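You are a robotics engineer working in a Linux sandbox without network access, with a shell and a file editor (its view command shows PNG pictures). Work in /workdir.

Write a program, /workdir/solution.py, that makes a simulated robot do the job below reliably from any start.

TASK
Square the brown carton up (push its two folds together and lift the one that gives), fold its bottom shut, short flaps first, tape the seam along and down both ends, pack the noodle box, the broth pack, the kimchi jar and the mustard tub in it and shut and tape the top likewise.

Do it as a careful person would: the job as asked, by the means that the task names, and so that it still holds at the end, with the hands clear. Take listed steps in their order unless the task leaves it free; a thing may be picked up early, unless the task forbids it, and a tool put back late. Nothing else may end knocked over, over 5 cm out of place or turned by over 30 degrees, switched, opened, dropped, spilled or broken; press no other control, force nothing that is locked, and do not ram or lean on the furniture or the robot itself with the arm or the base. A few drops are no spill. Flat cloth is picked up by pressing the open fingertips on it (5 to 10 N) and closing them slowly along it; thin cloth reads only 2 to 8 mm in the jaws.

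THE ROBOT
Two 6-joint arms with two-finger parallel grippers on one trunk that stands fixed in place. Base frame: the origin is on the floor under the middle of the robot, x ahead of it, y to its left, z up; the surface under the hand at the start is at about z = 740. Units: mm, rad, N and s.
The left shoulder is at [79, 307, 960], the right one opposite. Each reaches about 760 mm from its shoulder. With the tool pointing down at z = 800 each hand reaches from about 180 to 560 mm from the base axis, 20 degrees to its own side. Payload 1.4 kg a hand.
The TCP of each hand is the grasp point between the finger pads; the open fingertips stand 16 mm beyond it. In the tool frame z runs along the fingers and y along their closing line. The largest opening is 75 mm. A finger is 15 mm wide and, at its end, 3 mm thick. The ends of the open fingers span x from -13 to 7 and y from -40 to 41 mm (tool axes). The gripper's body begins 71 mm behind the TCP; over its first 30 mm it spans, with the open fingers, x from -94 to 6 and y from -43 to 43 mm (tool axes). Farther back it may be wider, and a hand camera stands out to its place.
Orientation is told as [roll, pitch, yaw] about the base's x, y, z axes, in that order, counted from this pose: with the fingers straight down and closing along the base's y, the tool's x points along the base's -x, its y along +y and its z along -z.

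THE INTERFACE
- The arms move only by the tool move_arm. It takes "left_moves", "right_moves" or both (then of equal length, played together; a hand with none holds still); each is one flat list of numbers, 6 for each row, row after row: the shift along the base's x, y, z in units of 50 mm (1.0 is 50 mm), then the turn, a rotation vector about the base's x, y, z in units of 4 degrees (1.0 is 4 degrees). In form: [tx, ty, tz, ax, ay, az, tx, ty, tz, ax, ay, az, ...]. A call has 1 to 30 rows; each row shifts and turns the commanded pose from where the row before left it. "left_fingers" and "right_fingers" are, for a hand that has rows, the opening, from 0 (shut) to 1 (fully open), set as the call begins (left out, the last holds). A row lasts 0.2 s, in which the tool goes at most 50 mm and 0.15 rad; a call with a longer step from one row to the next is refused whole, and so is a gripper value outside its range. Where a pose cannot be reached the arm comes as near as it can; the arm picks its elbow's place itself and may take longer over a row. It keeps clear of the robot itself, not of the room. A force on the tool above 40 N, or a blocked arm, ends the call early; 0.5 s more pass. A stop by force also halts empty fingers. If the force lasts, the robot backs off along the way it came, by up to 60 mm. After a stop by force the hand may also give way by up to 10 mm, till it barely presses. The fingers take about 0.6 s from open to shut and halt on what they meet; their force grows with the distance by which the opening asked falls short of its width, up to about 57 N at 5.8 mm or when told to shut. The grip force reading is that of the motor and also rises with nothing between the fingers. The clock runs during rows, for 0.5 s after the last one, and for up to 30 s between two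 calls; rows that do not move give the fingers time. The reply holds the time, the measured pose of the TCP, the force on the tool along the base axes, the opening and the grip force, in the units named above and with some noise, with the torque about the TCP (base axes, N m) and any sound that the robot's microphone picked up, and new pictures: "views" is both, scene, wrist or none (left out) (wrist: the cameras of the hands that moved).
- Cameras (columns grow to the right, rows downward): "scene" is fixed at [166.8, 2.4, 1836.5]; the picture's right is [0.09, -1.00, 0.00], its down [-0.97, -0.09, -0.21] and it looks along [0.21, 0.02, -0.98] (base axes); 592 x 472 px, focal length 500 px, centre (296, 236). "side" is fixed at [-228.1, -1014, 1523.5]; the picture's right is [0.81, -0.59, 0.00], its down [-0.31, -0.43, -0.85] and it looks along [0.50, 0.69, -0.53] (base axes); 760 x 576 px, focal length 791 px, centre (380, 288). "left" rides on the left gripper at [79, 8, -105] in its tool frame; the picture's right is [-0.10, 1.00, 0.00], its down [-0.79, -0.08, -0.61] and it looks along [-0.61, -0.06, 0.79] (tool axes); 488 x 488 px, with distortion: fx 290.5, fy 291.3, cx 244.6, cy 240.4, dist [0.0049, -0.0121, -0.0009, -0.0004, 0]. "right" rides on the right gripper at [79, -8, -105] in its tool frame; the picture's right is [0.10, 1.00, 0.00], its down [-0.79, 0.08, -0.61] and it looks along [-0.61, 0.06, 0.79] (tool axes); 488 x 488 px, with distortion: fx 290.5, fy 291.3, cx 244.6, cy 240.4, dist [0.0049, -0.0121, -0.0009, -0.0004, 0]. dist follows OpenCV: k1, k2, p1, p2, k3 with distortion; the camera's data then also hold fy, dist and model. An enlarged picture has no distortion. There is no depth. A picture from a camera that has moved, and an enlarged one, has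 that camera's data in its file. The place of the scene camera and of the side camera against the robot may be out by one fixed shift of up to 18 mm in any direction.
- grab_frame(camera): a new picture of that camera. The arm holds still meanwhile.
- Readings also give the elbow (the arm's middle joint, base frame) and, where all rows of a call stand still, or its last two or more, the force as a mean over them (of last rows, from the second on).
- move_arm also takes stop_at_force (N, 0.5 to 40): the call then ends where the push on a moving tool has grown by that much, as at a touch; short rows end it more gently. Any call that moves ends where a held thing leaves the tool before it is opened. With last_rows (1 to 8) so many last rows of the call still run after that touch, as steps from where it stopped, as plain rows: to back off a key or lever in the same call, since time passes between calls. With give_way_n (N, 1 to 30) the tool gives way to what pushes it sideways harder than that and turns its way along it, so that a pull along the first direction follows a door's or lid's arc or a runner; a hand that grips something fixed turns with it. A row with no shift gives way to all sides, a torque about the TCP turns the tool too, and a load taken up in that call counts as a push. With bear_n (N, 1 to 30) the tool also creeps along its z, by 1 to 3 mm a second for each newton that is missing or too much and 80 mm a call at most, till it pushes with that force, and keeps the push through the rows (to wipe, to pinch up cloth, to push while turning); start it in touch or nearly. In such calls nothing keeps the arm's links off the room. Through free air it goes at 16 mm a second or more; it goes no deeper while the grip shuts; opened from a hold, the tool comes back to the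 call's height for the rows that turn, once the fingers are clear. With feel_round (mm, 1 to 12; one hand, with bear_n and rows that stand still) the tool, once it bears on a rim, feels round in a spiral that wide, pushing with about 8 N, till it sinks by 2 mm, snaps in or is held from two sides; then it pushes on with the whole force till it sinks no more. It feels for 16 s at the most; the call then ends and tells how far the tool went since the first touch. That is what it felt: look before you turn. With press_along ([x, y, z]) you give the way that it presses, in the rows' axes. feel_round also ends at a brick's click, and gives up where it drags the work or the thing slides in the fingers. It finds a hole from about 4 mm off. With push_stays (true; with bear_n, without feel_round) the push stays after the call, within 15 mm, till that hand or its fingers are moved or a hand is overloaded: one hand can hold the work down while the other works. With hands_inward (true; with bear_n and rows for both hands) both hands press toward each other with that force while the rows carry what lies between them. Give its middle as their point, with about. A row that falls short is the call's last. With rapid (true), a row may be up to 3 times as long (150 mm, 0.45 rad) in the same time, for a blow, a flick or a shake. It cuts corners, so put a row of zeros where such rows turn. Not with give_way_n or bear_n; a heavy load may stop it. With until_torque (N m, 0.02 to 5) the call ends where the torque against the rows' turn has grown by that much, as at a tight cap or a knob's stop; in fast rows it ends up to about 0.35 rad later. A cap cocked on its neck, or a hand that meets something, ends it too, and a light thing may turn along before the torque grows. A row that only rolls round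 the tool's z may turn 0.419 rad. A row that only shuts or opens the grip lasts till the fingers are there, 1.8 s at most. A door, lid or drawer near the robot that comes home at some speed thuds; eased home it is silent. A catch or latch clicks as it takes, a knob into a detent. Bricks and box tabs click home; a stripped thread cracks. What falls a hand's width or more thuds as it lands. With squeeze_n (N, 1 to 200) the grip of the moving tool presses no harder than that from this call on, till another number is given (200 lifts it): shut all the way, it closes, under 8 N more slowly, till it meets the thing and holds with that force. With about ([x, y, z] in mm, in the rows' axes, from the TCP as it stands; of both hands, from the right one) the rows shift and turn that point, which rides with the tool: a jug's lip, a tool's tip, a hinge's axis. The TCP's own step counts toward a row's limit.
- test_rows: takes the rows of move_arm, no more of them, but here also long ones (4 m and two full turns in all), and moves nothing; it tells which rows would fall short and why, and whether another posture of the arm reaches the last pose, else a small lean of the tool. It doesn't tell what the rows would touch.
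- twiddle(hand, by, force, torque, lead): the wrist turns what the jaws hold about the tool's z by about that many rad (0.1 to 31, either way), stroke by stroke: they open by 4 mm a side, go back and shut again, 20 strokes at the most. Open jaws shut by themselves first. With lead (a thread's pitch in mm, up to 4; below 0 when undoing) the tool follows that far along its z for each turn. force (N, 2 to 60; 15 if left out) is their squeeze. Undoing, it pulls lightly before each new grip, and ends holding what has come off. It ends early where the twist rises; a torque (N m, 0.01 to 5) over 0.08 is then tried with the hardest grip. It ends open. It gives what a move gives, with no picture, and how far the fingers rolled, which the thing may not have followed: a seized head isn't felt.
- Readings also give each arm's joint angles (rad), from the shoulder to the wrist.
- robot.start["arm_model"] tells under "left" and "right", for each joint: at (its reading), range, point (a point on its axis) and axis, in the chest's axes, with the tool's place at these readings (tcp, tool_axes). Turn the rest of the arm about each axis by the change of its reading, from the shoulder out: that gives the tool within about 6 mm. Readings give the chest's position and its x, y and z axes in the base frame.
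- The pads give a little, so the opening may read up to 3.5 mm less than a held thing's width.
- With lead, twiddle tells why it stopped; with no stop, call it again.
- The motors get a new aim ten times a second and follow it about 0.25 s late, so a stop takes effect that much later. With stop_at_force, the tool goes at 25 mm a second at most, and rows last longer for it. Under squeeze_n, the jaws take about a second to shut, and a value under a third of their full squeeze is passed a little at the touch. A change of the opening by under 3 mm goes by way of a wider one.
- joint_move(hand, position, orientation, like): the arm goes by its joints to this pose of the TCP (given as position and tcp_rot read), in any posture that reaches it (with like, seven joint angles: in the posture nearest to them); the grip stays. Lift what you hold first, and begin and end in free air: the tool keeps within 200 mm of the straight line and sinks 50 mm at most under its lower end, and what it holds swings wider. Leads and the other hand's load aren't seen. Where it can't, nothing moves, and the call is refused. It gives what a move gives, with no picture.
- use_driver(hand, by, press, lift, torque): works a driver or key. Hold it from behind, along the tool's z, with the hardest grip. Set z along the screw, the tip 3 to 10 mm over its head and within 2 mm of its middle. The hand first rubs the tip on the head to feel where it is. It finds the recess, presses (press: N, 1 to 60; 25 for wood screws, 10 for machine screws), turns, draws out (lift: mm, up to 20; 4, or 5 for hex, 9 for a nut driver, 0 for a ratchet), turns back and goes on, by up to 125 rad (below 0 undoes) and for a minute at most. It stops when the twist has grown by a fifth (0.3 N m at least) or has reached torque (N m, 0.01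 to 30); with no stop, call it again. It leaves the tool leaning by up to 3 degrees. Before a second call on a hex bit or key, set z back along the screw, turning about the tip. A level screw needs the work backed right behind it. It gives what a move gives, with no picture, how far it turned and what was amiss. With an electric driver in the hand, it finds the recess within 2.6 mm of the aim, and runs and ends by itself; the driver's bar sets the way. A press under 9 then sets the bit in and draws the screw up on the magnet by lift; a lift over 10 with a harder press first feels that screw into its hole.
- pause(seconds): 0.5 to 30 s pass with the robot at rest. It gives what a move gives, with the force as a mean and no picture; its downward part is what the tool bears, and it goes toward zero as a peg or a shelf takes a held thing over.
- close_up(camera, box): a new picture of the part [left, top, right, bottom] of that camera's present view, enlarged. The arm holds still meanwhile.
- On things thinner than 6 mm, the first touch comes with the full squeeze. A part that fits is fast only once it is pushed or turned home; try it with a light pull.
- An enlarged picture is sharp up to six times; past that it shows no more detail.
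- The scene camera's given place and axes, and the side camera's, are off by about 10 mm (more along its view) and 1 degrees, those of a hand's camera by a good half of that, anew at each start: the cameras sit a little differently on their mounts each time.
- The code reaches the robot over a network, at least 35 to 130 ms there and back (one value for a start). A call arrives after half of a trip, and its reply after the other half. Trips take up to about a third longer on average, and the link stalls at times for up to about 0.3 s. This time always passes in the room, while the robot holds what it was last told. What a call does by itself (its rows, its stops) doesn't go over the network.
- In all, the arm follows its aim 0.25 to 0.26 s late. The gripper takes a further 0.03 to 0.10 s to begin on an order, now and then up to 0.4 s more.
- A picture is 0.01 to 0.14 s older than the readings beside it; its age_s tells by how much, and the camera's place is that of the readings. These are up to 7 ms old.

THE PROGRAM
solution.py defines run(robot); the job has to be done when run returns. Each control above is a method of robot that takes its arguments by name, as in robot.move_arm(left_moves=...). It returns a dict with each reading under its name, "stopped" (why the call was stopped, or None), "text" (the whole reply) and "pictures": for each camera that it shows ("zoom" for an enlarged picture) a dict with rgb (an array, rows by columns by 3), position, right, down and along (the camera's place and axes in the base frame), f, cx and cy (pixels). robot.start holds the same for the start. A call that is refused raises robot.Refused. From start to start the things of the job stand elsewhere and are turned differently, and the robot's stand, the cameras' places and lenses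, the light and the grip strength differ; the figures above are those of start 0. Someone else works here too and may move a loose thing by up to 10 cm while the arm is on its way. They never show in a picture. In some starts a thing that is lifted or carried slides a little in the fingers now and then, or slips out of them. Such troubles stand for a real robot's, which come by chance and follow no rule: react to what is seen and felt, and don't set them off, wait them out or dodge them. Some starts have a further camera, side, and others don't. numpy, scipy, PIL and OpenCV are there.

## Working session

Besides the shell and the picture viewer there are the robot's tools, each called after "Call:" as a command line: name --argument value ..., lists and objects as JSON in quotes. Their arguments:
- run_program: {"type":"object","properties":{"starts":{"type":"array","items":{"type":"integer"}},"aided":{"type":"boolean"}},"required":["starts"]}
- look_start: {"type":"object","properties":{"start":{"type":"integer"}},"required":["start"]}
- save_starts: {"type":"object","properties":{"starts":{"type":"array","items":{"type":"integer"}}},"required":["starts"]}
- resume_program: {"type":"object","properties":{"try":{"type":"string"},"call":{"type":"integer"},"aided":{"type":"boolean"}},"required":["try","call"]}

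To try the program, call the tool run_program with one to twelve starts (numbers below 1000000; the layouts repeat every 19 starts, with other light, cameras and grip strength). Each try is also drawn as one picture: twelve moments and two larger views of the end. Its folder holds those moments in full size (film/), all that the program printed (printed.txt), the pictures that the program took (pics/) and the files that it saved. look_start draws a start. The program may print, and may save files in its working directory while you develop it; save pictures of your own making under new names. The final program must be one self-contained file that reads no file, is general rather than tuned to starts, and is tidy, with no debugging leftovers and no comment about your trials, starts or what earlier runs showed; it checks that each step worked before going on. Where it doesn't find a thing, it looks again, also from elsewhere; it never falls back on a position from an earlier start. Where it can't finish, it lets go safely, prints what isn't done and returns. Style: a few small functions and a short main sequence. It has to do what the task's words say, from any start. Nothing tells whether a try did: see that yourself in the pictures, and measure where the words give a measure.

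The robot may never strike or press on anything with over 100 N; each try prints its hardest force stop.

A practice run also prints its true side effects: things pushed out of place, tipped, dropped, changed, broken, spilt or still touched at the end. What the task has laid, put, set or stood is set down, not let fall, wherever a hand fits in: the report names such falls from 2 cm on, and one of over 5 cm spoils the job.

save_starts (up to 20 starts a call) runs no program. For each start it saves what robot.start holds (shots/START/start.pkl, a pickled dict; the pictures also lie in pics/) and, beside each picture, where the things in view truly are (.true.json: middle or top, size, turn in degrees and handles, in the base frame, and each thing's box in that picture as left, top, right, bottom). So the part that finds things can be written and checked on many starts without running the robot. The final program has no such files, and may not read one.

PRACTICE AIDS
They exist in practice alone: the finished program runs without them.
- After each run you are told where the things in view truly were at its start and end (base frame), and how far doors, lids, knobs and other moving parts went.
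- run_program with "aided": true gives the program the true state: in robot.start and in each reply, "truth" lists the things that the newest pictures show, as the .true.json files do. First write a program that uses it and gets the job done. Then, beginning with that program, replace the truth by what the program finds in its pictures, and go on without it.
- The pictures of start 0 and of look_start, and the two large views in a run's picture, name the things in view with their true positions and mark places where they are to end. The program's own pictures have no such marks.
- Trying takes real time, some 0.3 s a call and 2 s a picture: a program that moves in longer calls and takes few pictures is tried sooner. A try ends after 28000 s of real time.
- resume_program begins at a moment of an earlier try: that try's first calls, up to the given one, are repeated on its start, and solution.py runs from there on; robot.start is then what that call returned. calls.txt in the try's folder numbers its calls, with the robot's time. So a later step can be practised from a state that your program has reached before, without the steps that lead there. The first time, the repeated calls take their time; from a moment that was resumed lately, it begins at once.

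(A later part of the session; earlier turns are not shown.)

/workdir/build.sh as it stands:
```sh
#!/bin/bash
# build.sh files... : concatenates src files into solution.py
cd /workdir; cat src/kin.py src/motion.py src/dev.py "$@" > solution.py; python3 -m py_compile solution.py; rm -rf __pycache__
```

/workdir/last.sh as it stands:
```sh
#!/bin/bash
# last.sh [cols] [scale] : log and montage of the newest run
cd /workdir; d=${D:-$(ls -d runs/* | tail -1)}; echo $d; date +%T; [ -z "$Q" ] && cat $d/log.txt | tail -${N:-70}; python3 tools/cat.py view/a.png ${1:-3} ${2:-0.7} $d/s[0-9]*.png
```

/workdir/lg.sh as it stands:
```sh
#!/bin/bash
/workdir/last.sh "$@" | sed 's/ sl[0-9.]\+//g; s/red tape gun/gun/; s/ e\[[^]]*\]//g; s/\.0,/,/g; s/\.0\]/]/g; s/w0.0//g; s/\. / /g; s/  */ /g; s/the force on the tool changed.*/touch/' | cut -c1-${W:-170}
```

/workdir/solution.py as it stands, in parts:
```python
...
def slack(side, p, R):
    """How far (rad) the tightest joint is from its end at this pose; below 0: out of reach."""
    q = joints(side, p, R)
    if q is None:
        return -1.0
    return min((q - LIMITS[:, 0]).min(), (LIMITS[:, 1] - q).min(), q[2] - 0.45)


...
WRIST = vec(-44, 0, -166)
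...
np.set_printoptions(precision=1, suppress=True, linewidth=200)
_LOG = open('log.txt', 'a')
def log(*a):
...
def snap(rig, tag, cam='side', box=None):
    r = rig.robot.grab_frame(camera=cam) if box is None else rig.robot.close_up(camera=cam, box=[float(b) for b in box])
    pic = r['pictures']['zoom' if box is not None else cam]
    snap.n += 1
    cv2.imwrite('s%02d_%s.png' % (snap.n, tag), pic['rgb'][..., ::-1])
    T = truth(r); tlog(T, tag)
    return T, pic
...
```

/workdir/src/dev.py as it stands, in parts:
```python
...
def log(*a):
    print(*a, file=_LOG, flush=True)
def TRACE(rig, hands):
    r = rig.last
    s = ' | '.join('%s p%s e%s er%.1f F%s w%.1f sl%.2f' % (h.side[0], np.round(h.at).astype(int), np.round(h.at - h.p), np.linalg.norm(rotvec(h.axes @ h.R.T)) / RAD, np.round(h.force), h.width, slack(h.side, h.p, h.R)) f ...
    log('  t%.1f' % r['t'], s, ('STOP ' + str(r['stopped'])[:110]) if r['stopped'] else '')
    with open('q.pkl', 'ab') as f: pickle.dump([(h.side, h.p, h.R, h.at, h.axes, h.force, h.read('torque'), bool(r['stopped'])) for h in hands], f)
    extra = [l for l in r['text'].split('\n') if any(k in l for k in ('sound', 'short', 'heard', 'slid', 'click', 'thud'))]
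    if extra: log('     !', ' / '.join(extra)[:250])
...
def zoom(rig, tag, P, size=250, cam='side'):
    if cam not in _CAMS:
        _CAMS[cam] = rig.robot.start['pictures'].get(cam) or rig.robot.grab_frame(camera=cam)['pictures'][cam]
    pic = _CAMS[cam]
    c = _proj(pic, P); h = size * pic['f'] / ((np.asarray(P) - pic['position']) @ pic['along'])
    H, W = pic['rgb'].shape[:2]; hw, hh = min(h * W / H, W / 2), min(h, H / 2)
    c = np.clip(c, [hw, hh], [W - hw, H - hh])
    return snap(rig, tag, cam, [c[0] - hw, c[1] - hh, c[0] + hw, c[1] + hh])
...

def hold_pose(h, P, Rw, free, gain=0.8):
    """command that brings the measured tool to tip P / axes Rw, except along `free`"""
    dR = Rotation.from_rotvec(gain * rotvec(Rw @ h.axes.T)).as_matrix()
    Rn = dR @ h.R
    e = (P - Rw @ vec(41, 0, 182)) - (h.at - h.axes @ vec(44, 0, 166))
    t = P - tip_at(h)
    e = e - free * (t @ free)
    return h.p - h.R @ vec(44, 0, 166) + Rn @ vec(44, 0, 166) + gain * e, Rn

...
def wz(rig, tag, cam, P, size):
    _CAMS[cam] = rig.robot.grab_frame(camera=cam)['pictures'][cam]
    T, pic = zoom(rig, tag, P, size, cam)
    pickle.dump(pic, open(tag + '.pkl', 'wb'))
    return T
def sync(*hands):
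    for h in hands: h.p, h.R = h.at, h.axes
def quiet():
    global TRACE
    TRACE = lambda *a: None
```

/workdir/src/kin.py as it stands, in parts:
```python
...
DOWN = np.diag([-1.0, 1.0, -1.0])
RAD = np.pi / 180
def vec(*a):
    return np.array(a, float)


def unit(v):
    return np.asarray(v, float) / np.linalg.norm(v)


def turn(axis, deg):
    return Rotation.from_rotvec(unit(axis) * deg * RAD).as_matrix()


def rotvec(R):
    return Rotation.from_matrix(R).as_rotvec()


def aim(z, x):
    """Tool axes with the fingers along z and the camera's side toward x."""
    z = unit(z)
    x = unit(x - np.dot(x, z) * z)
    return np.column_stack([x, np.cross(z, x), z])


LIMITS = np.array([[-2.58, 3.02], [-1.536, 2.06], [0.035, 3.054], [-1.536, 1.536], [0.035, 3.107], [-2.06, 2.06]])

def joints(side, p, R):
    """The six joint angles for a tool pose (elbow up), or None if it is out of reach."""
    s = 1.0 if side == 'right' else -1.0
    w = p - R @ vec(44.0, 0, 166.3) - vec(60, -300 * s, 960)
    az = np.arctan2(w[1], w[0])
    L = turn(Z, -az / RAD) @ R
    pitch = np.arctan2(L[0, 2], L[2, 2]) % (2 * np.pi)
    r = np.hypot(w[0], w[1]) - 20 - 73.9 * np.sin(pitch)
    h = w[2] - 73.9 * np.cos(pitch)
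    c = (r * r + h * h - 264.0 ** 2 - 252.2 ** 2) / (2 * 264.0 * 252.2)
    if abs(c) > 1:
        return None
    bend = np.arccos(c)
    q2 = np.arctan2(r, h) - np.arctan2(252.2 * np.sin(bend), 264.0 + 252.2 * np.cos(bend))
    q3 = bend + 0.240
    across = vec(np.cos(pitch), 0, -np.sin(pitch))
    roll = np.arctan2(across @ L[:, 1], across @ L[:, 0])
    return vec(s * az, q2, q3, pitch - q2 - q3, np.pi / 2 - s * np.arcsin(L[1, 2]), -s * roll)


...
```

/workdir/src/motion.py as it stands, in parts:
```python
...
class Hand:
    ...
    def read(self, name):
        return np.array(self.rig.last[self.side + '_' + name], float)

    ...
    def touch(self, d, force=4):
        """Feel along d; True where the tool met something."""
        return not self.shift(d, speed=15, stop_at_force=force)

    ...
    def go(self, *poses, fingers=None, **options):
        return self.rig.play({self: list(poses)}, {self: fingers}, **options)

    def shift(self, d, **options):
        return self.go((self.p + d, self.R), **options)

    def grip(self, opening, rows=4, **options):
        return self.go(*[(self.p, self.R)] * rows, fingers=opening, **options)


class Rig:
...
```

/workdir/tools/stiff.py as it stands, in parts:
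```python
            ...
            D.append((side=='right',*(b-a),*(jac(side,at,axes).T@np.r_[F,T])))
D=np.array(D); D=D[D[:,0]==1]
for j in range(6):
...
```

View /workdir/view/a.png

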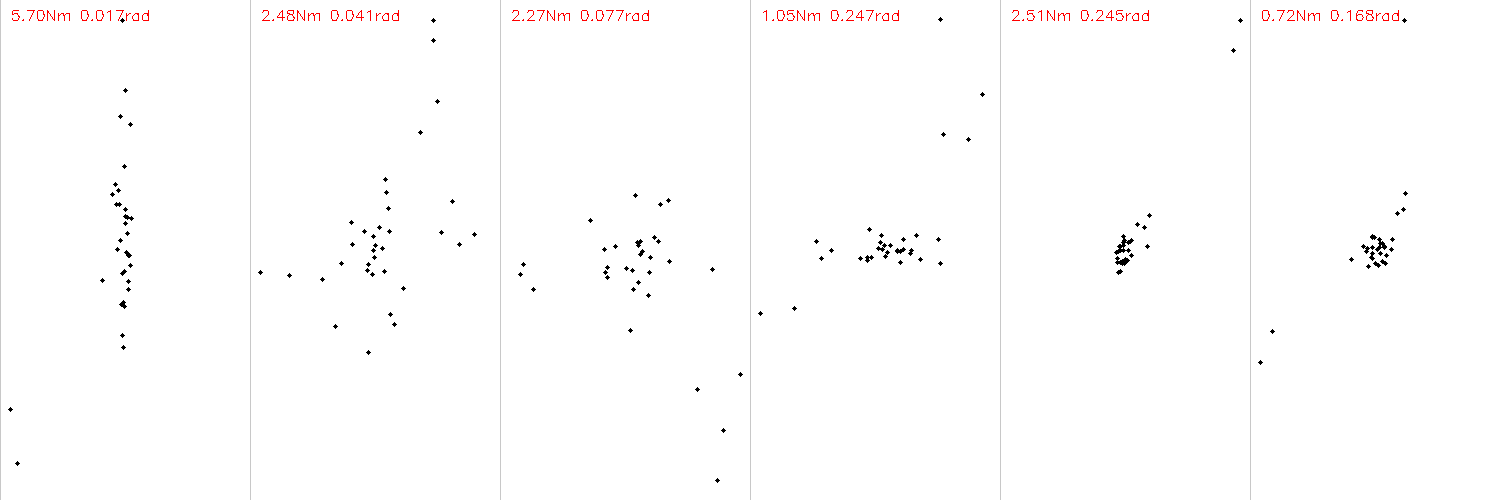

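```bash
cd /workdir && grep "^  t" runs/028_start6/log.txt runs/029_start6/log.txt -h | cut -c1-120 | tail -14; grep "^  t" runs/027_start6/log.txt | cut -c1-160; sed -i 's/^D=np.array(D); D=D\[D\[:,0\]==1\]/D=np.array(D); D=D[D[:,0]==1]; print(D[abs(D[:,1:7]).max(1)>0.03,1:])/' tools/stiff.py; python3 tools/stiff.py runs/027_start6 runs/028_start6 runs/029_start6 | head -20
```

```text
  t61.5 r p[ 477 -474  870] e[1. 0. 1.] er0.9 F[ 0. -0. -1.] w59.9 sl0.33 
  t66.5 r p[ 476 -474  871] e[0. 0. 1.] er0.7 F[-1. -0.  0.] w59.9 sl0.26 
  t67.6 r p[ 497 -451  839] e[ 1. -1.  2.] er0.7 F[-1.  0. -1.] w59.9 sl0.32 
  t68.4 r p[ 496 -450  836] e[-0. -0.  1.] er0.8 F[-2.  2. -0.] w59.9 sl0.32 
  t70.0 r p[ 496 -450  769] e[-0.  0.  3.] er0.9 F[-1.  0.  1.] w59.9 sl0.32 
  t71.9 r p[ 498 -450  769] e[ 1. -0.  3.] er0.8 F[ 1. -0.  2.] w21.8 sl0.32 
  t75.4 r p[ 496 -453  911] e[-1. -3. -4.] er2.1 F[ 2. -1. -4.] w21.8 sl0.31 
  t78.8 l p[329 299 962] e[-1. -1.  2.] er0.3 F[-2. -0. -1.] w4.1 sl0.29 
  t79.9 r p[ 453 -406 1012] e[-2. -3.  0.] er0.3 F[ 2. -1. -4.] w21.8 sl0.07 
  t85.1 r p[ 390 -259 1108] e[ -2.   4. -10.] er5.3 F[-0. -0. -4.] w21.8 sl0.74 
  t86.6 r p[ 389 -245 1026] e[ -4.   3. -11.] er5.2 F[ 0.  0. -3.] w21.8 sl0.44 
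  t87.7 r p[ 382 -243 1012] e[-10.   0. -25.] er8.4 F[ 1.  1. -5.] w21.8 sl0.45 STOP stopped in row 3 (right hand): the 
  t89.6 r p[ 384 -239 1059] e[ -9.   1. -24.] er8.1 F[-1. -0. -5.] w21.8 sl0.62 
  t94.5 r p[ 386  -76 1064] e[ -6.   3. -19.] er6.2 F[-1. -2. -5.] w21.8 sl0.49 
  t3.0 l p[384  92 775] e[-0.  1. -0.] er0.1 F[-0.  0.  1.] w4.1 sl0.88 | r p[ 385 -313  777] e[ 1. -0. -1.] er0.3 F[0. 0. 1.] w0.0 sl0.88 
  t5.3 r p[ 384 -313  759] e[-0.  0.  0.] er0.1 F[ 1. -1.  1.] w0.0 sl0.87 STOP stopped in row 8 (right hand): the force on the tool changed by as much as was a
  t6.1 r p[ 384 -313  778] e[ 0. -0. -1.] er0.1 F[-0.  1. -1.] w0.0 sl0.88 
  t8.2 l p[385  92 756] e[1. 1. 0.] er0.4 F[ 0. -1.  0.] w4.1 sl0.87 STOP stopped in row 8 (left hand): the force on the tool changed by as much as was asked; t
  t10.8 l p[391  85 751] e[ 7. -6. -4.] er1.6 F[-6.  5. 15.] w3.7 sl0.87 
  t11.6 r p[ 384 -312  768] e[-1.  0.  0.] er0.1 F[-1. -1.  1.] w0.0 sl0.87 
  t12.4 r p[ 384 -313  767] e[-1.  0.  0.] er0.2 F[-1.  0.  1.] w0.0 sl0.88 
  t13.2 r p[ 384 -313  767] e[-1.  0. -0.] er0.3 F[-1.  1.  1.] w0.0 sl0.88 
  t15.0 r p[ 386 -305  766] e[ 1.  0. -1.] er0.8 F[-0. -0.  0.] w0.0 sl0.86 STOP stopped in row 6 (right hand): the force on the tool changed by as much as was 
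  t17.2 r p[ 398 -294  775] e[ 16. -45. -23.] er16.3 F[  1. -16.   1.] w0.0 sl0.74 
  t20.1 r p[ 399 -282  822] e[ 17. -38. -18.] er14.1 F[ -1. -17.   5.] w0.0 sl0.77 
  t24.1 r p[ 387 -198  904] e[ 3. -4. -2.] er1.6 F[ 0. -3.  2.] w0.0 sl0.97 
  t25.0 l p[384  93 763] e[ -0.   2. -13.] er1.6 F[-0.  2. -2.] w4.1 sl0.88 
  t26.9 l p[385  25 762] e[ 1.  2. -0.] er0.5 F[-0.  3. -2.] w3.7 sl1.05 | r p[ 385 -266  905] e[ 1. -3. -1.] er1.6 F[-0. -1. -1.] w0.0 sl0.85 
  t28.3 r p[ 385 -224  911] e[2. 2. 5.] er0.4 F[-1. -2.  8.] w0.0 sl0.89 
  t29.4 l p[388  43 806] e[ 4. -6.  4.] er1.7 F[ 2. -1. -1.] w4.1 sl1.01 
  t30.8 l p[389 143 923] e[ 0. -0. -3.] er0.2 F[-1. -0. -2.] w4.1 sl0.92 
  t35.0 r p[ 388 -119  866] e[3. 5. 2.] er1.0 F[ 0. -1.  1.] w0.0 sl0.97 
  t45.8 r p[ 388 -223  910] e[ 2.  2. -1.] er0.4 F[-0. -1. -1.] w0.0 sl0.89 
  t46.7 r p[ 386 -224  949] e[ 1.  2. -2.] er0.6 F[-1.  1. -1.] w0.0 sl0.73 
[[-0.015 -0.005 -0.005 -0.068  0.245 -0.082 -5.318 -1.127 -2.002 -1.054  2.509 -0.718]
 [-0.012 -0.004 -0.008 -0.063  0.213 -0.059 -5.696 -1.835 -2.064 -0.74   2.376 -0.642]
 [ 0.006  0.001  0.004 -0.009  0.037  0.005 -0.031  1.818  0.593 -0.493  0.543  0.045]
 [ 0.017  0.041 -0.061  0.118  0.014  0.03  -0.135  1.258  1.948  0.859 -0.025  0.177]
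 [ 0.012  0.021 -0.047  0.124  0.004  0.027  0.004  0.985  1.442  0.626 -0.11   0.138]
 [-0.002  0.026 -0.042  0.167 -0.022  0.041 -0.109  1.347  2.274  0.988 -0.1    0.189]
 [ 0.003  0.037 -0.077  0.247 -0.024  0.168 -0.411  1.269  1.821  0.6   -0.133  0.183]]
1 K=384.5 off=0.0017 res=0.0050  trange -5.70 0.30
2 K=160.5 off=0.0017 res=0.0110  trange -2.48 2.15
3 K=-108.6 off=-0.0065 res=0.0182  trange -2.06 2.27
4 K=10.9 off=0.0042 res=0.0457  trange -1.05 0.99
5 K=11.0 off=-0.0017 res=0.0128  trange -0.19 2.51
6 K=7.7 off=0.0043 res=0.0264  trange -0.72 0.19
```

```bash
cd /workdir && cat > exp/c1.py <<'E'
ROLL, ROLLER = vec(130, 26, 0), vec(234, -35, 0)
def gun_axes(t, g):
    u = -Z*np.cos(g*RAD) - t*np.sin(g*RAD); v = Z*np.sin(g*RAD) - t*np.cos(g*RAD)
    return np.column_stack([u, v, np.cross(u, v)])
HOLD = aim(vec(0.2, 0, -1), X)
def gun(P, g, t=Y):
    G = gun_axes(t, g)
    return P + G @ (vec(50, 0, -2) - ROLLER), G @ HOLD
def jac(side,p,R):
    q=joints(side,p,R); M=np.zeros((6,6))
    for i in range(3):
        M[:,i]=(joints(side,p+0.01*np.eye(3)[i],R)-q)/0.01*1000
        M[:,3+i]=(joints(side,p,turn(np.eye(3)[i],0.001)@R)-q)/(0.001*RAD)
    return np.linalg.inv(M)
K = vec(80,80,80,10,10,10)
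def rep(h, tag=''):
    J = jac(h.side, h.at, h.axes); w = np.r_[h.force, h.read('torque')]
    d = J @ ((J.T @ w) / K)
    e = h.at - h.p; er = rotvec(h.axes @ h.R.T)
    log(tag, 't%.1f' % h.rig.last['t'], 'e', e, 'er', er / RAD, 'F', h.force, 'model', d[:3] * 1000, d[3:] / RAD)
def run(robot):
    quiet()
    rig = Rig(robot); L, R = rig.left, rig.right
    L.go((vec(300, 150, 900), DOWN), fingers=0)
    R.shift(vec(-40, 50, 100))
    R.go(gun(vec(391, -280, 930), 10), speed=150); rep(R)
    for i in range(3): rig.last = robot.pause(seconds=1); rep(R, 'pause')
    for i in range(2): R.grip(None, rows=5); rep(R, 'still')
    for d in (-30 * Z, -30 * Z, 30 * Z, 30 * Z, -30 * Y, 30 * Y): R.shift(d, speed=60); rep(R, str(d))
    for g in (35, 60, 35, 10): R.go(gun(vec(391, -280, 950), g)); rep(R, 'g%d' % g)
    L.go((vec(300, 150, 775), DOWN)); L.touch(-40 * Z); rep(L, 'touch')
    for k in range(3):
        L.shift(-2 * Z); rep(L, 'deeper')
        for i in range(2): rig.last = robot.pause(seconds=1.5); rep(L, 'pause')
    L.shift(20 * Z); rep(L)
E
./build.sh exp/c1.py
```

```text
(no output)
```

Call:
resume_program --try "028_start6" --call 54

```text
start 6: the program ran to its end; ended at 125 s after 30 calls; force stops 0; side effects: tape gun is still touched; picture: runs/030_start6/film.png
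truly, at the start (base frame, mm): brown carton middle [396.0, -35.0, 742.0], turned -90.0 degrees; noodle box middle [411.0, 259.0, 757.0], turned -8.0 degrees; brown carton inside top [346.0, -35.0, 818.0], turned -90.0 degrees; broth pack middle [429.0, 158.0, 772.0], turned -113.0 degrees; kimchi jar middle [604.0, 205.0, 770.0], turned -64.0 degrees; mustard tub middle [568.0, 332.0, 760.0], turned -113.0 degrees; brown carton front bottom flap middle [302.0, -35.0, 742.0], turned to 0.0 degrees (shut 90.0, open 0.0); brown carton left bottom flap middle [306.0, 0.0, 748.0], turned to 0.0 degrees (shut 90.0, open 0.0); brown carton back bottom flap middle [301.0, -185.0, 751.0], turned to 0.0 degrees (shut 90.0, open 0.0); brown carton left wall middle [396.0, 0.0, 748.0], turned to 2.0 degrees (shut 90.0, open 0.0); brown carton right bottom flap middle [305.0, -220.0, 744.0], turned to -0.0 degrees (shut 90.0, open 0.0); brown carton back wall middle [395.0, -185.0, 751.0], turned to 178.0 degrees (shut 90.0, open 0.0); splash pan middle [375.0, 410.0, 749.0], turned -78.0 degrees; brown carton right wall middle [395.0, -221.0, 744.0], turned to 2.0 degrees (shut 90.0, open 0.0); brown carton left top flap middle [486.0, -1.0, 748.0], turned to 0.0 degrees (shut 90.0, open 0.0); brown carton front top flap middle [490.0, -36.0, 742.0], turned to 0.0 degrees (shut 90.0, open 0.0)
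truly, at the end (base frame, mm): brown carton middle [391.0, -97.0, 742.0], turned -89.0 degrees; noodle box middle [411.0, 259.0, 757.0], turned -8.0 degrees; broth pack middle [432.0, 161.0, 772.0], turned -112.0 degrees; kimchi jar middle [604.0, 205.0, 770.0], turned -64.0 degrees; mustard tub middle [568.0, 332.0, 760.0], turned -113.0 degrees; red tape gun middle [371.0, -305.0, 1075.0], turned -129.0 degrees; brown carton left bottom flap middle [300.0, 13.0, 819.0], turned to 0.0 degrees (shut 90.0, open 0.0); brown carton left wall middle [390.0, 14.0, 819.0], turned to 88.6 degrees (shut 90.0, open 0.0); brown carton left top flap middle [480.0, 14.0, 819.0], turned to 0.0 degrees (shut 90.0, open 0.0); brown carton front bottom flap middle [297.0, -97.0, 742.0], turned to 0.0 degrees (shut 90.0, open 0.0); splash pan middle [375.0, 410.0, 749.0], turned -78.0 degrees; brown carton back wall middle [391.0, -100.0, 895.0], turned to 91.4 degrees (shut 90.0, open 0.0); brown carton back bottom flap middle [297.0, -101.0, 895.0], turned to 0.0 degrees (shut 90.0, open 0.0); brown carton back top flap middle [485.0, -99.0, 895.0], turned to 0.0 degrees (shut 90.0, open 0.0); brown carton right wall middle [392.0, -210.0, 819.0], turned to 88.6 degrees (shut 90.0, open 0.0); brown carton right bottom flap middle [302.0, -211.0, 818.0], turned to -0.0 degrees (shut 90.0, open 0.0)
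truly, parts that move: brown carton front bottom flap turns from 90 (shut) to 0 (open) degrees: 0 at the start, 0 to 0 on the way, 0 at the end; brown carton left bottom flap turns from 90 (shut) to 0 (open) degrees: 0 at the start, 0 to 0 on the way, 0 at the end; brown carton back bottom flap turns from 90 (shut) to 0 (open) degrees: 0 at the start, 0 to 0 on the way, 0 at the end; brown carton left wall turns from 90 (shut) to 0 (open) degrees: 2 at the start, 2 to 88.6 on the way, 88.6 at the end; brown carton right bottom flap turns from 90 (shut) to 0 (open) degrees: -0 at the start, -0 to -0 on the way, -0 at the end; brown carton back wall turns from 90 (shut) to 0 (open) degrees: 178 at the start, 91.4 to 178 on the way, 91.4 at the end; brown carton right wall turns from 90 (shut) to 0 (open) degrees: 2 at the start, 2 to 88.6 on the way, 88.6 at the end; brown carton left top flap turns from 90 (shut) to 0 (open) degrees: 0 at the start, 0 to 0 on the way, 0 at the end
```

```bash
cd /workdir && cat runs/030_start6/log.txt | sed 's/  */ /g'
```

```text
 t85.0 e [-3.1 4.3 -9.5] er [ 0.3 5.5 -0.4] F [ 0.1 0.7 -2.5] model [ -4.8 3.6 -20.5] [0.4 4.2 0.8]
pause t86.6 e [ -3. 4. -10.] er [ 0.3 5.5 -0.4] F [ 0.5 -0.1 -3.5] model [ -6.2 -0.1 -26.9] [-0.1 5.4 -0.1]
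pause t88.2 e [ -3.1 4. -10. ] er [ 0.2 5.6 -0.4] F [ 0.1 -0.2 -3.9] model [ -7.8 0.1 -31.2] [-0.1 6.4 0. ]
pause t89.8 e [ -3.2 3.8 -10.1] er [ 0.2 5.6 -0.4] F [ 0.2 0.2 -3.4] model [ -6.2 2.3 -26. ] [0.2 5.3 0.6]
still t91.3 e [ -3.2 3.8 -10.1] er [ 0.2 5.6 -0.4] F [ 0.4 -0.3 -3.6] model [ -6.5 -0.3 -27.4] [ 0. 5.6 -0.2]
still t92.9 e [ -3.2 3.8 -10.2] er [ 0.2 5.6 -0.4] F [-0.5 -0.1 -4. ] model [ -8.4 -0. -31.9] [-0.2 6.6 0. ]
[ -0. -0. -30.] t94.1 e [ -3.5 3.4 -10.4] er [ 0.2 5.7 -0.4] F [ 0.4 0.3 -3.4] model [ -7.2 2.3 -26.7] [0.2 5.4 0.6]
[ -0. -0. -30.] t95.3 e [ -3.7 4.5 -10.9] er [ 0.2 5.6 -0.2] F [ 0.4 -0.6 -3.5] model [ -8.7 -1.4 -27.9] [-0.2 5.7 -0.2]
[ 0. 0. 30.] t96.5 e [ -3.7 5.1 -11. ] er [ 0.3 5.2 -0.3] F [ 0. -0.9 -5. ] model [-10.9 -3.1 -38.8] [-0.9 7.9 -0.5]
[ 0. 0. 30.] t97.6 e [ -3.2 5. -10. ] er [ 0.2 5.1 -0.4] F [-0.8 0.4 -6.3] model [-13.2 1.8 -51.1] [-0.7 10.6 0.7]
[ -0. -30. -0.] t98.9 e [ -3.2 4. -10.3] er [ 0.8 5.4 -0.5] F [-1.5 -0.1 -3.9] model [-10. 1.2 -34.4] [0.7 7.2 0. ]
[ 0. 30. 0.] t100.1 e [ -3.6 5. -11.4] er [ 0. 5.6 -0.1] F [-1. 0.1 -4.5] model [-10.7 1. -38.6] [-0.7 8.1 0.6]
g35 t101.5 e [-0.2 5.9 -5.2] er [ 0.7 3.4 -0.4] F [-0.6 -0.8 -4.6] model [ -4.4 -2.3 -25.8] [-1.9 4.6 -0.1]
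g60 t102.9 e [ 3. 7.4 -0.6] er [ 1.8 1.5 -0.8] F [ 0.1 -0.1 -2.8] model [ 0.1 2.1 -9.9] [0.5 1. 0.6]
g35 t104.3 e [ 0.5 6.3 -4.9] er [ 0.2 3.2 -0.9] F [ 0.3 0.6 -4.9] model [ -2.5 4.8 -25.5] [-1. 4.3 1.5]
g10 t105.8 e [ -4. 3.4 -11.1] er [-0. 5.3 -0.3] F [ 0. 0.3 -2.8] model [ -4.5 2.8 -20.9] [0.6 4.2 0.5]
touch t109.7 e [-3.4 1. 0. ] er [ 0.1 0.2 -0.2] F [ 0.9 -0.2 0.2] model [ 6.6 -2.6 0.5] [-0.5 -1.4 0.2]
deeper t110.5 e [-2.9 0.8 1.6] er [ 0.1 0.2 -0.2] F [-0.6 0.6 4.5] model [-4. 1.8 5.2] [0.3 1.1 0.1]
pause t112.5 e [-2.9 0.8 1.6] er [ 0.1 0.2 -0.2] F [-1.2 0.9 5.4] model [-10.3 4.3 6. ] [ 0.8 2.4 -0.3]
pause t114.6 e [-2.9 0.8 1.6] er [ 0.1 0.2 -0.2] F [-0.8 0.3 4.6] model [-6.2 1.9 5.3] [ 0.4 1.5 -0. ]
deeper t115.4 e [-2.9 0.8 3.2] er [ 0.1 0.4 -0.2] F [-1.3 0.6 10.7] model [-10.4 1.1 12.8] [-0. 2.8 -0.1]
pause t117.5 e [-2.9 0.8 3.3] er [ 0.1 0.4 -0.2] F [-0.9 -0.3 9.9] model [-5.1 -4.1 12.3] [-1.2 1.6 -0.2]
pause t119.5 e [-2.9 0.8 3.3] er [ 0.1 0.4 -0.2] F [-0.7 0.2 9.6] model [-4.7 -1.6 11.7] [-0.6 1.5 -0.3]
deeper t120.3 e [-3.3 0.8 4.8] er [ 0.2 0.5 -0.2] F [-0.2 1.4 19.6] model [-2.5 -0.7 23.6] [-0.5 1.4 -0.5]
pause t122.4 e [-3.4 0.8 4.8] er [ 0.2 0.6 -0.2] F [ 1. 0.1 18.6] model [ 8.8 -9.4 23.2] [-2.4 -0.9 -0.1]
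pause t124.5 e [-3.4 0.8 4.8] er [ 0.1 0.6 -0.2] F [ 0.3 0.8 19.8] model [ 2.5 -5.1 24.2] [-1.4 0.4 -0.3]
 t125.3 e [-2.6 -0.2 -0.9] er [-0.1 0.2 -0.3] F [ 0.5 0.9 -0.6] model [ 2.1 3.3 -1.1] [ 0.8 -0.5 0. ]
```

```bash
cd /workdir && cp src/motion.py exp/motion_old.py
cat > src/motion.py <<'E'


TIP = vec(-3, 0, 16)
TCP = vec(0, 0, 0)
STIFFNESS = vec(400, 400, 400, 13, 10.5, 10) * 1000


class Failed(Exception):
    """A step of the job could not be done."""


def hinges(side, p, R):
    """Axis and place of each of the six joints."""
    base, wrist = SHOULDER[side], p + R @ WRIST
    out = unit((wrist - base) * vec(1, 1, 0))
    across = np.cross(Z, out)
    nose = unit(R[:, 2] - (R[:, 2] @ across) * across)
    q = joints(side, p, R)
    lean = 0.8 if q is None else q[1]
    elbow = base + (20 + 264 * np.sin(lean)) * out + 264 * np.cos(lean) * Z
    return [(Z, base), (across, base + 20 * out), (across, elbow), (across, wrist - 73.9 * nose),
            (np.cross(nose, across), wrist), (R[:, 2], wrist)]


class Hand:
    """One arm. Its joints are springs, so it is aimed past where it is to be by what its loads bend it."""

    def __init__(self, rig, side):
        self.rig, self.side = rig, side
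        self.weight, self.centre = 0.0, TCP
        self.sync()

    def read(self, name):
        return np.array(self.rig.last[self.side + '_' + name], float)

    @property
    def at(self):
        return self.read('position')

    @property
    def axes(self):
        return Rotation.from_euler('xyz', self.read('tcp_rot')).as_matrix() @ DOWN

    @property
    def force(self):
        return self.read('force')

    @property
    def width(self):
        return float(self.read('grip_width'))

    def where(self, point=TIP):
        return self.at + self.axes @ point

    def pose(self, P, R, push=TCP, point=TIP):
        """The aim that brings a point of the tool to P, with axes R, while it pushes there with this force."""
        p = P - R @ point
        forces = [(P, push), (p + R @ self.centre, self.weight * Z)]
        for (axis, place), k in list(zip(hinges(self.side, p, R), STIFFNESS))[::-1]:
            Q = turn(axis, sum(axis @ np.cross(at - place, f) for at, f in forces) / k / RAD)
            p, R = place + Q @ (p - place), Q @ R
        return p, R

    def sync(self):
        """Work the aim out from the readings; right only where the tool touches nothing."""
        self.p, self.R = self.pose(self.at, self.axes, point=TCP)

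    def go(self, *aims, fingers=None, **options):
        return self.rig.play({self: list(aims)}, {self: fingers}, **options)

    def shift(self, d, **options):
        return self.go((self.p + d, self.R), **options)

    def settle(self, P, R, point=TIP, **options):
        """Bring a point of the free tool closely to P."""
        self.go(self.pose(P, R, point=point), **options)
        self.sync()
        self.go(self.pose(P, R, point=point), speed=60)

    def touch(self, d, force=4):
        """Feel along d; True where the tool met something."""
        return not self.shift(d, speed=15, stop_at_force=force)

    def leave(self, d, **options):
        """Go by d into free air."""
        self.shift(d, **options)
        self.sync()

    def grip(self, opening, rows=4, **options):
        return self.go(*[(self.p, self.R)] * rows, fingers=opening, **options)


class Rig:
    def __init__(self, robot):
        self.robot, self.last = robot, robot.start
        self.left, self.right = Hand(self, 'left'), Hand(self, 'right')

    def play(self, paths, fingers=None, speed=200.0, spin=35.0, **options):
        """Take the hands through their aims together (mm/s, degrees/s). True if nothing stopped them."""
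        tracks = self.tracks(paths, speed, spin)
        count = len(next(iter(tracks.values()))) - 1
        for first in range(0, count, 30):
            call = dict(options)
            for hand, track in tracks.items():
                part = track[first:first + 31]
                call[hand.side + '_moves'] = [float(v) for (p0, R0), (p1, R1) in zip(part, part[1:])
                                              for v in np.r_[(p1 - p0) / 50, rotvec(R1 @ R0.T) / (4 * RAD)]]
                if fingers and fingers.get(hand) is not None:
                    call[hand.side + '_fingers'] = float(np.clip(fingers[hand], 0, 1))
                hand.p, hand.R = part[-1]
            self.last = self.robot.move_arm(**call)
            stopped = self.last['stopped'] or 'out of reach' in self.last['text']
            if stopped:
                for hand in tracks:
                    hand.sync()
            TRACE(self, list(tracks))
            if stopped:
                return False
        return True

    @staticmethod
    def tracks(paths, speed, spin):
        tracks = {hand: [(hand.p, hand.R)] for hand in paths}
        for k in range(max(map(len, paths.values()))):
            legs = {hand: (tracks[hand][-1], path[min(k, len(path) - 1)]) for hand, path in paths.items()}
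            rows = max(max(np.linalg.norm(p1 - p0) / speed, np.linalg.norm(rotvec(R1 @ R0.T)) / (spin * RAD))
                       for (p0, R0), (p1, R1) in legs.values())
            rows = max(1, int(np.ceil(rows / 0.2 - 1e-6)))
            for hand, ((p0, R0), (p1, R1)) in legs.items():
                w = rotvec(R1 @ R0.T)
                tracks[hand] += [(p0 + (p1 - p0) * t, Rotation.from_rotvec(w * t).as_matrix() @ R0)
                                 for t in np.arange(1, rows + 1) / rows]
        return tracks
E
python3 - <<'E'
s=open('src/kin.py').read()
s=s.replace("LIMITS = np","SHOULDER = {'left': vec(60, 300, 960), 'right': vec(60, -300, 960)}\nWRIST = vec(-44, 0, -166.3)\nLIMITS = np")
s=s.replace("w = p - R @ vec(44.0, 0, 166.3) - vec(60, -300 * s, 960)","w = p + R @ WRIST - SHOULDER[side]")
open('src/kin.py','w').write(s)
s=open('src/dev.py').read()
a=s.index('def hold_pose'); b=s.index('def wz(')
s=s[:a]+s[b:]
s=s.replace("""def sync(*hands):
    for h in hands: h.p, h.R = h.at, h.axes
""","")
s=s.replace("""    with open('q.pkl', 'ab') as f: pickle.dump([(h.side, h.p, h.R, h.at, h.axes, h.force, h.read('torque'), bool(r['stopped'])) for h in hands], f)
""","")
open('src/dev.py','w').write(s)
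E
cat > exp/gunlib.py <<'E'
ROLL, ROLLER = vec(130, 26, 0), vec(234, -35, 0)
def gun_axes(t, g):
    u = -Z*np.cos(g*RAD) - t*np.sin(g*RAD); v = Z*np.sin(g*RAD) - t*np.cos(g*RAD)
    return np.column_stack([u, v, np.cross(u, v)])
HOLD = aim(vec(0.2, 0, -1), X)
GRIP = vec(50, 0, -2)
class Gun:
    def __init__(self, R):
        self.R = R; self.hold = HOLD; self.point = HOLD.T @ (ROLLER - GRIP)
        R.weight, R.centre = 3.8, HOLD.T @ (vec(118, 10, 0) - GRIP); R.sync()
    def pose(self, P, g, push=TCP, t=Y):
        return self.R.pose(P, gun_axes(t, g) @ self.hold, push, self.point)
    def roller(self): return self.R.where(self.point)
    def true(self, T, fix=False):
        g = T['red tape gun']; H = vec(*g['handles'][0]); G = self.R.axes @ self.hold.T
        a, b = unit(G @ vec(93.7, 17.6, 0)), unit(vec(*g['centre']) - H)
        G = Rotation.from_rotvec(np.cross(a, b)).as_matrix() @ G
        P = H + G @ ROLLER
        log('roller true', P, 'read', self.roller(), 'g %.0f' % (np.arctan2(-G[1, 0], -G[2, 0]) / RAD), 'lean %.0f' % (G[0, 0] / RAD))
        if fix: self.hold = G.T @ self.R.axes; self.point = self.R.axes.T @ (P - self.R.at)
E
cat > exp/g2.py <<'E'
def run(robot):
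    rig = Rig(robot); L, R = rig.left, rig.right
    gun = Gun(R)
    RL = aim((0.2, -0.7, -0.7), Y)
    L.go(L.pose(vec(391, 60, 960), RL), L.pose(vec(391, 0, 915), RL), fingers=0.8)
    L.touch(-40 * Z)
    L.grip(None, rows=10, bear_n=8, push_stays=True, press_along=[0, 0, -1])
    R.shift(vec(-40, 50, 100))
    R.go(gun.pose(vec(391, -260, 930), 10), speed=150)
    R.sync(); R.go(gun.pose(vec(391, -245, 850), 10))
    def look(tag, P=(391, -180, 880), s=120):
        T, _ = zoom(rig, tag, P, s); gun.true(T, tag == 'near')
    look('near')
    wall, top = -212, 897
    R.go(gun.pose(vec(391, wall - 20, 845), 10))
    R.go(gun.pose(vec(391, wall - 12, 845), 10, 3 * Y), speed=30)
    look('wall')
    R.go(gun.pose(vec(391, wall - 12, 885), 10, 3 * Y), speed=30)
    look('edge')
    ps = []
    for a in (0, 30, 60, 90):
        n = vec(0, -np.cos(a * RAD), np.sin(a * RAD))
        ps.append(gun.pose(vec(391, wall, top) + 12 * n, 10 + a / 9, -3 * n))
    R.go(*ps, gun.pose(vec(391, wall + 20, top + 12), 20, -4 * Z), speed=30)
    look('top')
    R.go(gun.pose(vec(391, wall + 90, top + 12), 25, -4 * Z), speed=40)
    look('mid', (391, -130, 880), 150)
E
./build.sh exp/gunlib.py exp/g2.py
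```

```text
(no output)
```

Call:
resume_program --try "028_start6" --call 54 --aided true

```text
start 6: the program ran to its end; ended at 106 s after 17 calls; force stops 0; side effects: tape gun is still touched; carton left is still touched; carton left bottom is still touched; picture: runs/031_start6/film.png
truly, at the start (base frame, mm): brown carton middle [396.0, -35.0, 742.0], turned -90.0 degrees; noodle box middle [411.0, 259.0, 757.0], turned -8.0 degrees; brown carton inside top [346.0, -35.0, 818.0], turned -90.0 degrees; broth pack middle [429.0, 158.0, 772.0], turned -113.0 degrees; kimchi jar middle [604.0, 205.0, 770.0], turned -64.0 degrees; mustard tub middle [568.0, 332.0, 760.0], turned -113.0 degrees; brown carton front bottom flap middle [302.0, -35.0, 742.0], turned to 0.0 degrees (shut 90.0, open 0.0); brown carton left bottom flap middle [306.0, 0.0, 748.0], turned to 0.0 degrees (shut 90.0, open 0.0); brown carton back bottom flap middle [301.0, -185.0, 751.0], turned to 0.0 degrees (shut 90.0, open 0.0); brown carton left wall middle [396.0, 0.0, 748.0], turned to 2.0 degrees (shut 90.0, open 0.0); brown carton right bottom flap middle [305.0, -220.0, 744.0], turned to -0.0 degrees (shut 90.0, open 0.0); brown carton back wall middle [395.0, -185.0, 751.0], turned to 178.0 degrees (shut 90.0, open 0.0); splash pan middle [375.0, 410.0, 749.0], turned -78.0 degrees; brown carton right wall middle [395.0, -221.0, 744.0], turned to 2.0 degrees (shut 90.0, open 0.0); brown carton left top flap middle [486.0, -1.0, 748.0], turned to 0.0 degrees (shut 90.0, open 0.0); brown carton front top flap middle [490.0, -36.0, 742.0], turned to 0.0 degrees (shut 90.0, open 0.0)
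truly, at the end (base frame, mm): brown carton middle [395.0, -114.0, 767.0], turned -89.0 degrees; noodle box middle [411.0, 259.0, 757.0], turned -8.0 degrees; broth pack middle [432.0, 161.0, 772.0], turned -112.0 degrees; kimchi jar middle [604.0, 205.0, 770.0], turned -64.0 degrees; mustard tub middle [568.0, 332.0, 760.0], turned -113.0 degrees; brown carton left wall middle [393.0, 0.0, 818.0], turned to 80.0 degrees (shut 90.0, open 0.0); red tape gun middle [376.0, -163.0, 1065.0], turned -97.0 degrees; brown carton left bottom flap middle [303.0, -5.0, 818.0], turned to 5.1 degrees (shut 90.0, open 0.0); brown carton left top flap middle [483.0, 1.0, 819.0], turned to 0.0 degrees (shut 90.0, open 0.0); brown carton back wall middle [394.0, -104.0, 920.0], turned to 100.0 degrees (shut 90.0, open 0.0); brown carton back bottom flap middle [301.0, -106.0, 920.0], turned to 0.0 degrees (shut 90.0, open 0.0); brown carton front bottom flap middle [301.0, -115.0, 767.0], turned to 0.0 degrees (shut 90.0, open 0.0); brown carton back top flap middle [488.0, -103.0, 920.0], turned to 0.0 degrees (shut 90.0, open 0.0); brown carton front top flap middle [489.0, -112.0, 767.0], turned to 0.1 degrees (shut 90.0, open 0.0); brown carton right wall middle [396.0, -218.0, 869.0], turned to 80.0 degrees (shut 90.0, open 0.0); brown carton right bottom flap middle [307.0, -220.0, 868.0], turned to -0.0 degrees (shut 90.0, open 0.0)
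truly, parts that move: brown carton front bottom flap turns from 90 (shut) to 0 (open) degrees: 0 at the start, 0 to 0 on the way, 0 at the end; brown carton left bottom flap turns from 90 (shut) to 0 (open) degrees: 0 at the start, 0 to 5.1 on the way, 5.1 at the end; brown carton back bottom flap turns from 90 (shut) to 0 (open) degrees: 0 at the start, 0 to 0 on the way, 0 at the end; brown carton left wall turns from 90 (shut) to 0 (open) degrees: 2 at the start, 2 to 88.6 on the way, 80 at the end; brown carton right bottom flap turns from 90 (shut) to 0 (open) degrees: -0 at the start, -0 to -0 on the way, -0 at the end; brown carton back wall turns from 90 (shut) to 0 (open) degrees: 178 at the start, 91.4 to 178 on the way, 100 at the end; brown carton right wall turns from 90 (shut) to 0 (open) degrees: 2 at the start, 2 to 88.6 on the way, 80 at the end; brown carton left top flap turns from 90 (shut) to 0 (open) degrees: 0 at the start, 0 to 0 on the way, 0 at the end
```

```bash
cd /workdir && W=250 ./lg.sh 3 0.6
```

```text
runs/031_start6
21:12:46
 t81.0 l p[386 12 927] er0.2 F[-1 0 0.] w60.7 
 t84.3 l p[387 13 888] er0.3 F[1 1 1.] w60.7 
 t86.9 l p[387 13 854] er0.3 F[-0 0 1.] w60.7 
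 t88.8 r p[ 456 -404 1012] er3.2 F[ 1 -0 -5.] w21.8 
 t93.8 r p[ 389 -265 1116] er2.8 F[ 0 -2 -2.] w21.8 
 t95.0 r p[ 393 -247 1038] er3.8 F[ 0 -0 -3.] w21.8 
TRUTH near rW=74 lW=74 bW=106 lB=0 rB=-0 fB=0 bB=0 lT=0 fT=0 bT=0 brown carton [391, -97, 742] yaw-89.0 tilt0 gun [387, -275, 1001] yaw-97.0 tilt88
roller true [ 382.7 -256.6 852.4] read [ 390.8 -246 850.8] g 14 lean -2
 t96.1 r p[ 396 -241 1033] er5.2 F[ 0 -2 -2.] w21.8 
 t97.5 r p[ 398 -232 1035] er9.1 F[ 1 -4 -2.] w21.8 
TRUTH wall rW=81 lW=81 bW=99 lB=0 rB=-0 fB=0 bB=0 lT=0 fT=0 bT=0 brown carton [397, -98, 742] yaw-87.0 tilt0 gun [393, -261, 997] yaw-86.0 tilt91
roller true [ 396.9 -237.8 848.8] read [ 396.5 -233.6 848.9] g 12 lean 1
 t99.5 r p[ 397 -228 1071] er8.8 F[ 0 -4 -5.] w21.8 
TRUTH edge rW=74 lW=74 bW=106 lB=0 rB=-0 fB=0 bB=0 lT=0 fT=0 bT=0 brown carton [397, -100, 759] yaw-87.0 tilt9 gun [392, -258, 1033] yaw-89.0 tilt90
roller true [ 392.6 -236.1 884.9] read [ 393.1 -230 884.9] g 12 lean 0
 t102.6 r p[ 390 -177 1078] er7.7 F[-0 -5 -4.] w21.8 
TRUTH top rW=84 lW=84 bW=96 lB=2 rB=-0 fB=0 bB=0 lT=0 fT=0 bT=0 brown carton [395, -115, 758] yaw-89.0 tilt8 gun [383, -215, 1051] yaw-98.0 tilt87
roller true [ 374.4 -234.4 902.2] read [ 373.6 -228.5 899.8] g 28 lean -4
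 t105.5 r p[ 386 -116 1078] er19.9 F[ 1 -12 -3.] w22.2 
TRUTH mid rW=80 lW=80 bW=100 lB=5 rB=-0 fB=0 bB=0 lT=0 fT=0 bT=0 brown carton [395, -114, 767] yaw-89.0 tilt13 gun [376, -163, 1065] yaw-97.0 tilt89
roller true [ 364.5 -229 930.9] read [ 361.1 -215.1 921.8] g 47 lean -5
(692, 1368, 3)
```

View /workdir/view/a.png

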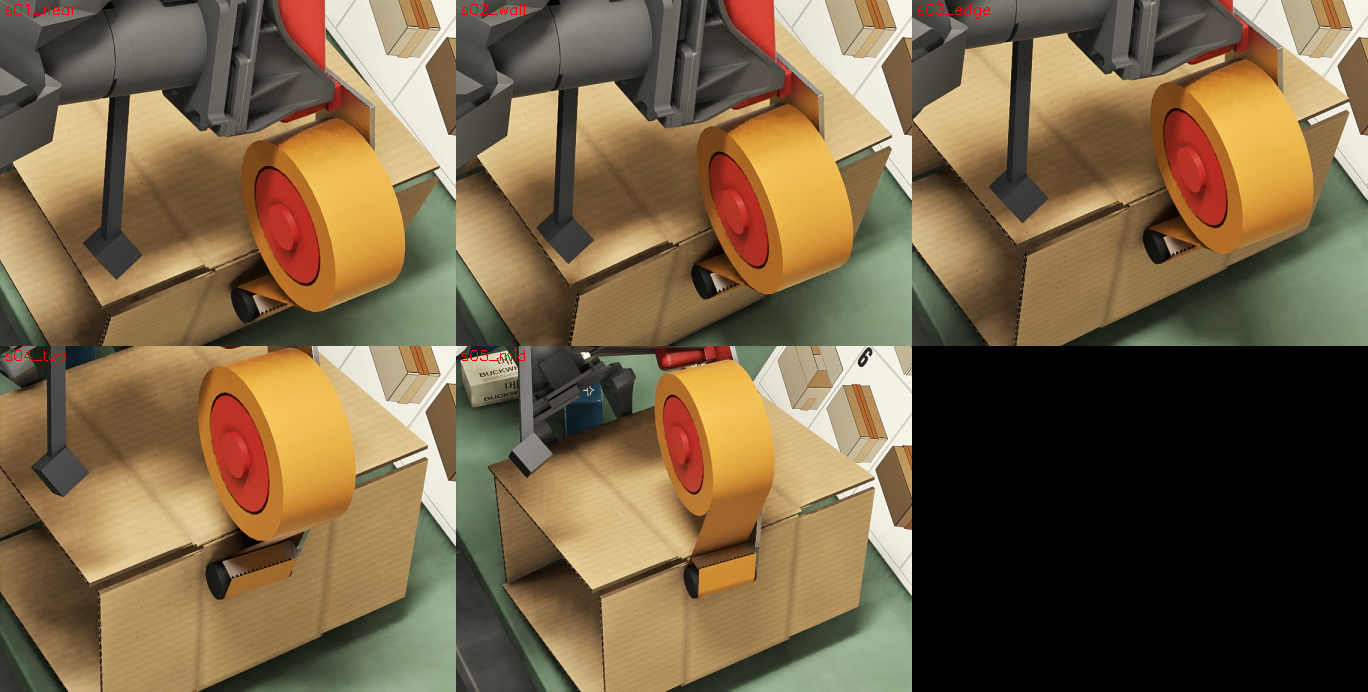

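```bash
cd /workdir && cat >> exp/gunlib.py <<'E'
def gun_truth(rig):
    T, _ = snap(rig, 'gun', 'right')
    g = T['red tape gun']
    return vec(*g['handles'][0]), turn(Z, g['yaw'])
def take_gun(rig):
    R = rig.right
    R.go((vec(380, -400, 930), DOWN), fingers=0.8)
    H, G = gun_truth(rig)
    N = G @ aim(-Z, -X)
    R.go((H + G @ vec(25, 0, 70), N))
    R.shift(-68 * Z, speed=80)
    R.grip(0, rows=5)
    R.shift(15 * Z, speed=40)
    c = H + G @ ROLL
    def at(a): 
        Q = turn(Z, a); return c + Q @ (R.p - c), Q @ R.R
    R.go(*[at(a) for a in range(10, 51, 10)])
    R.shift(-16 * Z, speed=40)
    R.grip(0.8); R.shift(100 * Z)
    R.go((R.p, turn(Z, -90) @ R.R), (R.p, turn(Z, -180) @ R.R), spin=42)
    H, G = gun_truth(rig)
    N = G @ HOLD
    P = H + G @ GRIP
    R.go((P + 70 * Z, N))
    R.shift(-70 * Z, speed=80)
    R.grip(0, rows=5)
    R.shift(150 * Z, speed=100)
    return Gun(R)
E
cat > exp/g3.py <<'E'
def run(robot):
    q = TRACE; quiet()
    rig = Rig(robot); L, R = rig.left, rig.right
    RL = aim((0.2, -0.4, -0.9), -X)
    L.go(L.pose(vec(440, 50, 860), RL), L.pose(vec(440, 50, 765), RL), fingers=0)
    L.touch(-40 * Z)
    L.grip(None, rows=10, bear_n=15, push_stays=True)
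    gun = take_gun(rig)
    globals()['TRACE'] = q
    R.shift(vec(-40, 50, 100))
    R.go(gun.pose(vec(440, -260, 850), 25), speed=150)
    R.sync(); R.go(gun.pose(vec(440, -260, 790), 25))
    def look(tag, s=90):
        T, _ = zoom(rig, tag, gun.roller(), s); gun.true(T, tag == 'near')
    look('near')
    y = -260
    for f in (2, 4, 8):
        R.go(gun.pose(vec(440, y, 764), 25, -f * Z), speed=30)
        y += 40
        R.go(gun.pose(vec(440, y, 764), 25, -f * Z), speed=30)
        look('f%d' % f)
E
./build.sh exp/gunlib.py exp/g3.py; cat > /tmp/g.py <<'E'
exec(open('solution.py').read().replace("open('log.txt', 'a')","None"))
for x in (400,440,480):
  for g in (0,25,60,-30):
    G=gun_axes(Y,g); print(x,g,[round(slack('right',vec(x,y,764)+G@(GRIP-ROLLER),G@HOLD),2) for y in (-260,-180,-100)])
E
python3 /tmp/g.py
```

```text
400 0 [np.float64(0.15), np.float64(0.22), np.float64(0.38)]
400 25 [np.float64(0.25), np.float64(0.45), np.float64(0.5)]
400 60 [np.float64(0.23), np.float64(0.33), np.float64(0.24)]
400 -30 [np.float64(0.19), np.float64(0.07), np.float64(0.07)]
440 0 [np.float64(0.29), np.float64(0.34), np.float64(0.49)]
440 25 [np.float64(0.38), np.float64(0.56), np.float64(0.59)]
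440 60 [np.float64(0.26), np.float64(0.41), np.float64(0.32)]
440 -30 [np.float64(0.33), np.float64(0.22), np.float64(0.22)]
480 0 [np.float64(0.43), np.float64(0.48), np.float64(0.62)]
480 25 [np.float64(0.52), np.float64(0.69), np.float64(0.67)]
480 60 [np.float64(0.32), np.float64(0.49), np.float64(0.39)]
480 -30 [np.float64(0.4), np.float64(0.33), np.float64(0.32)]
```

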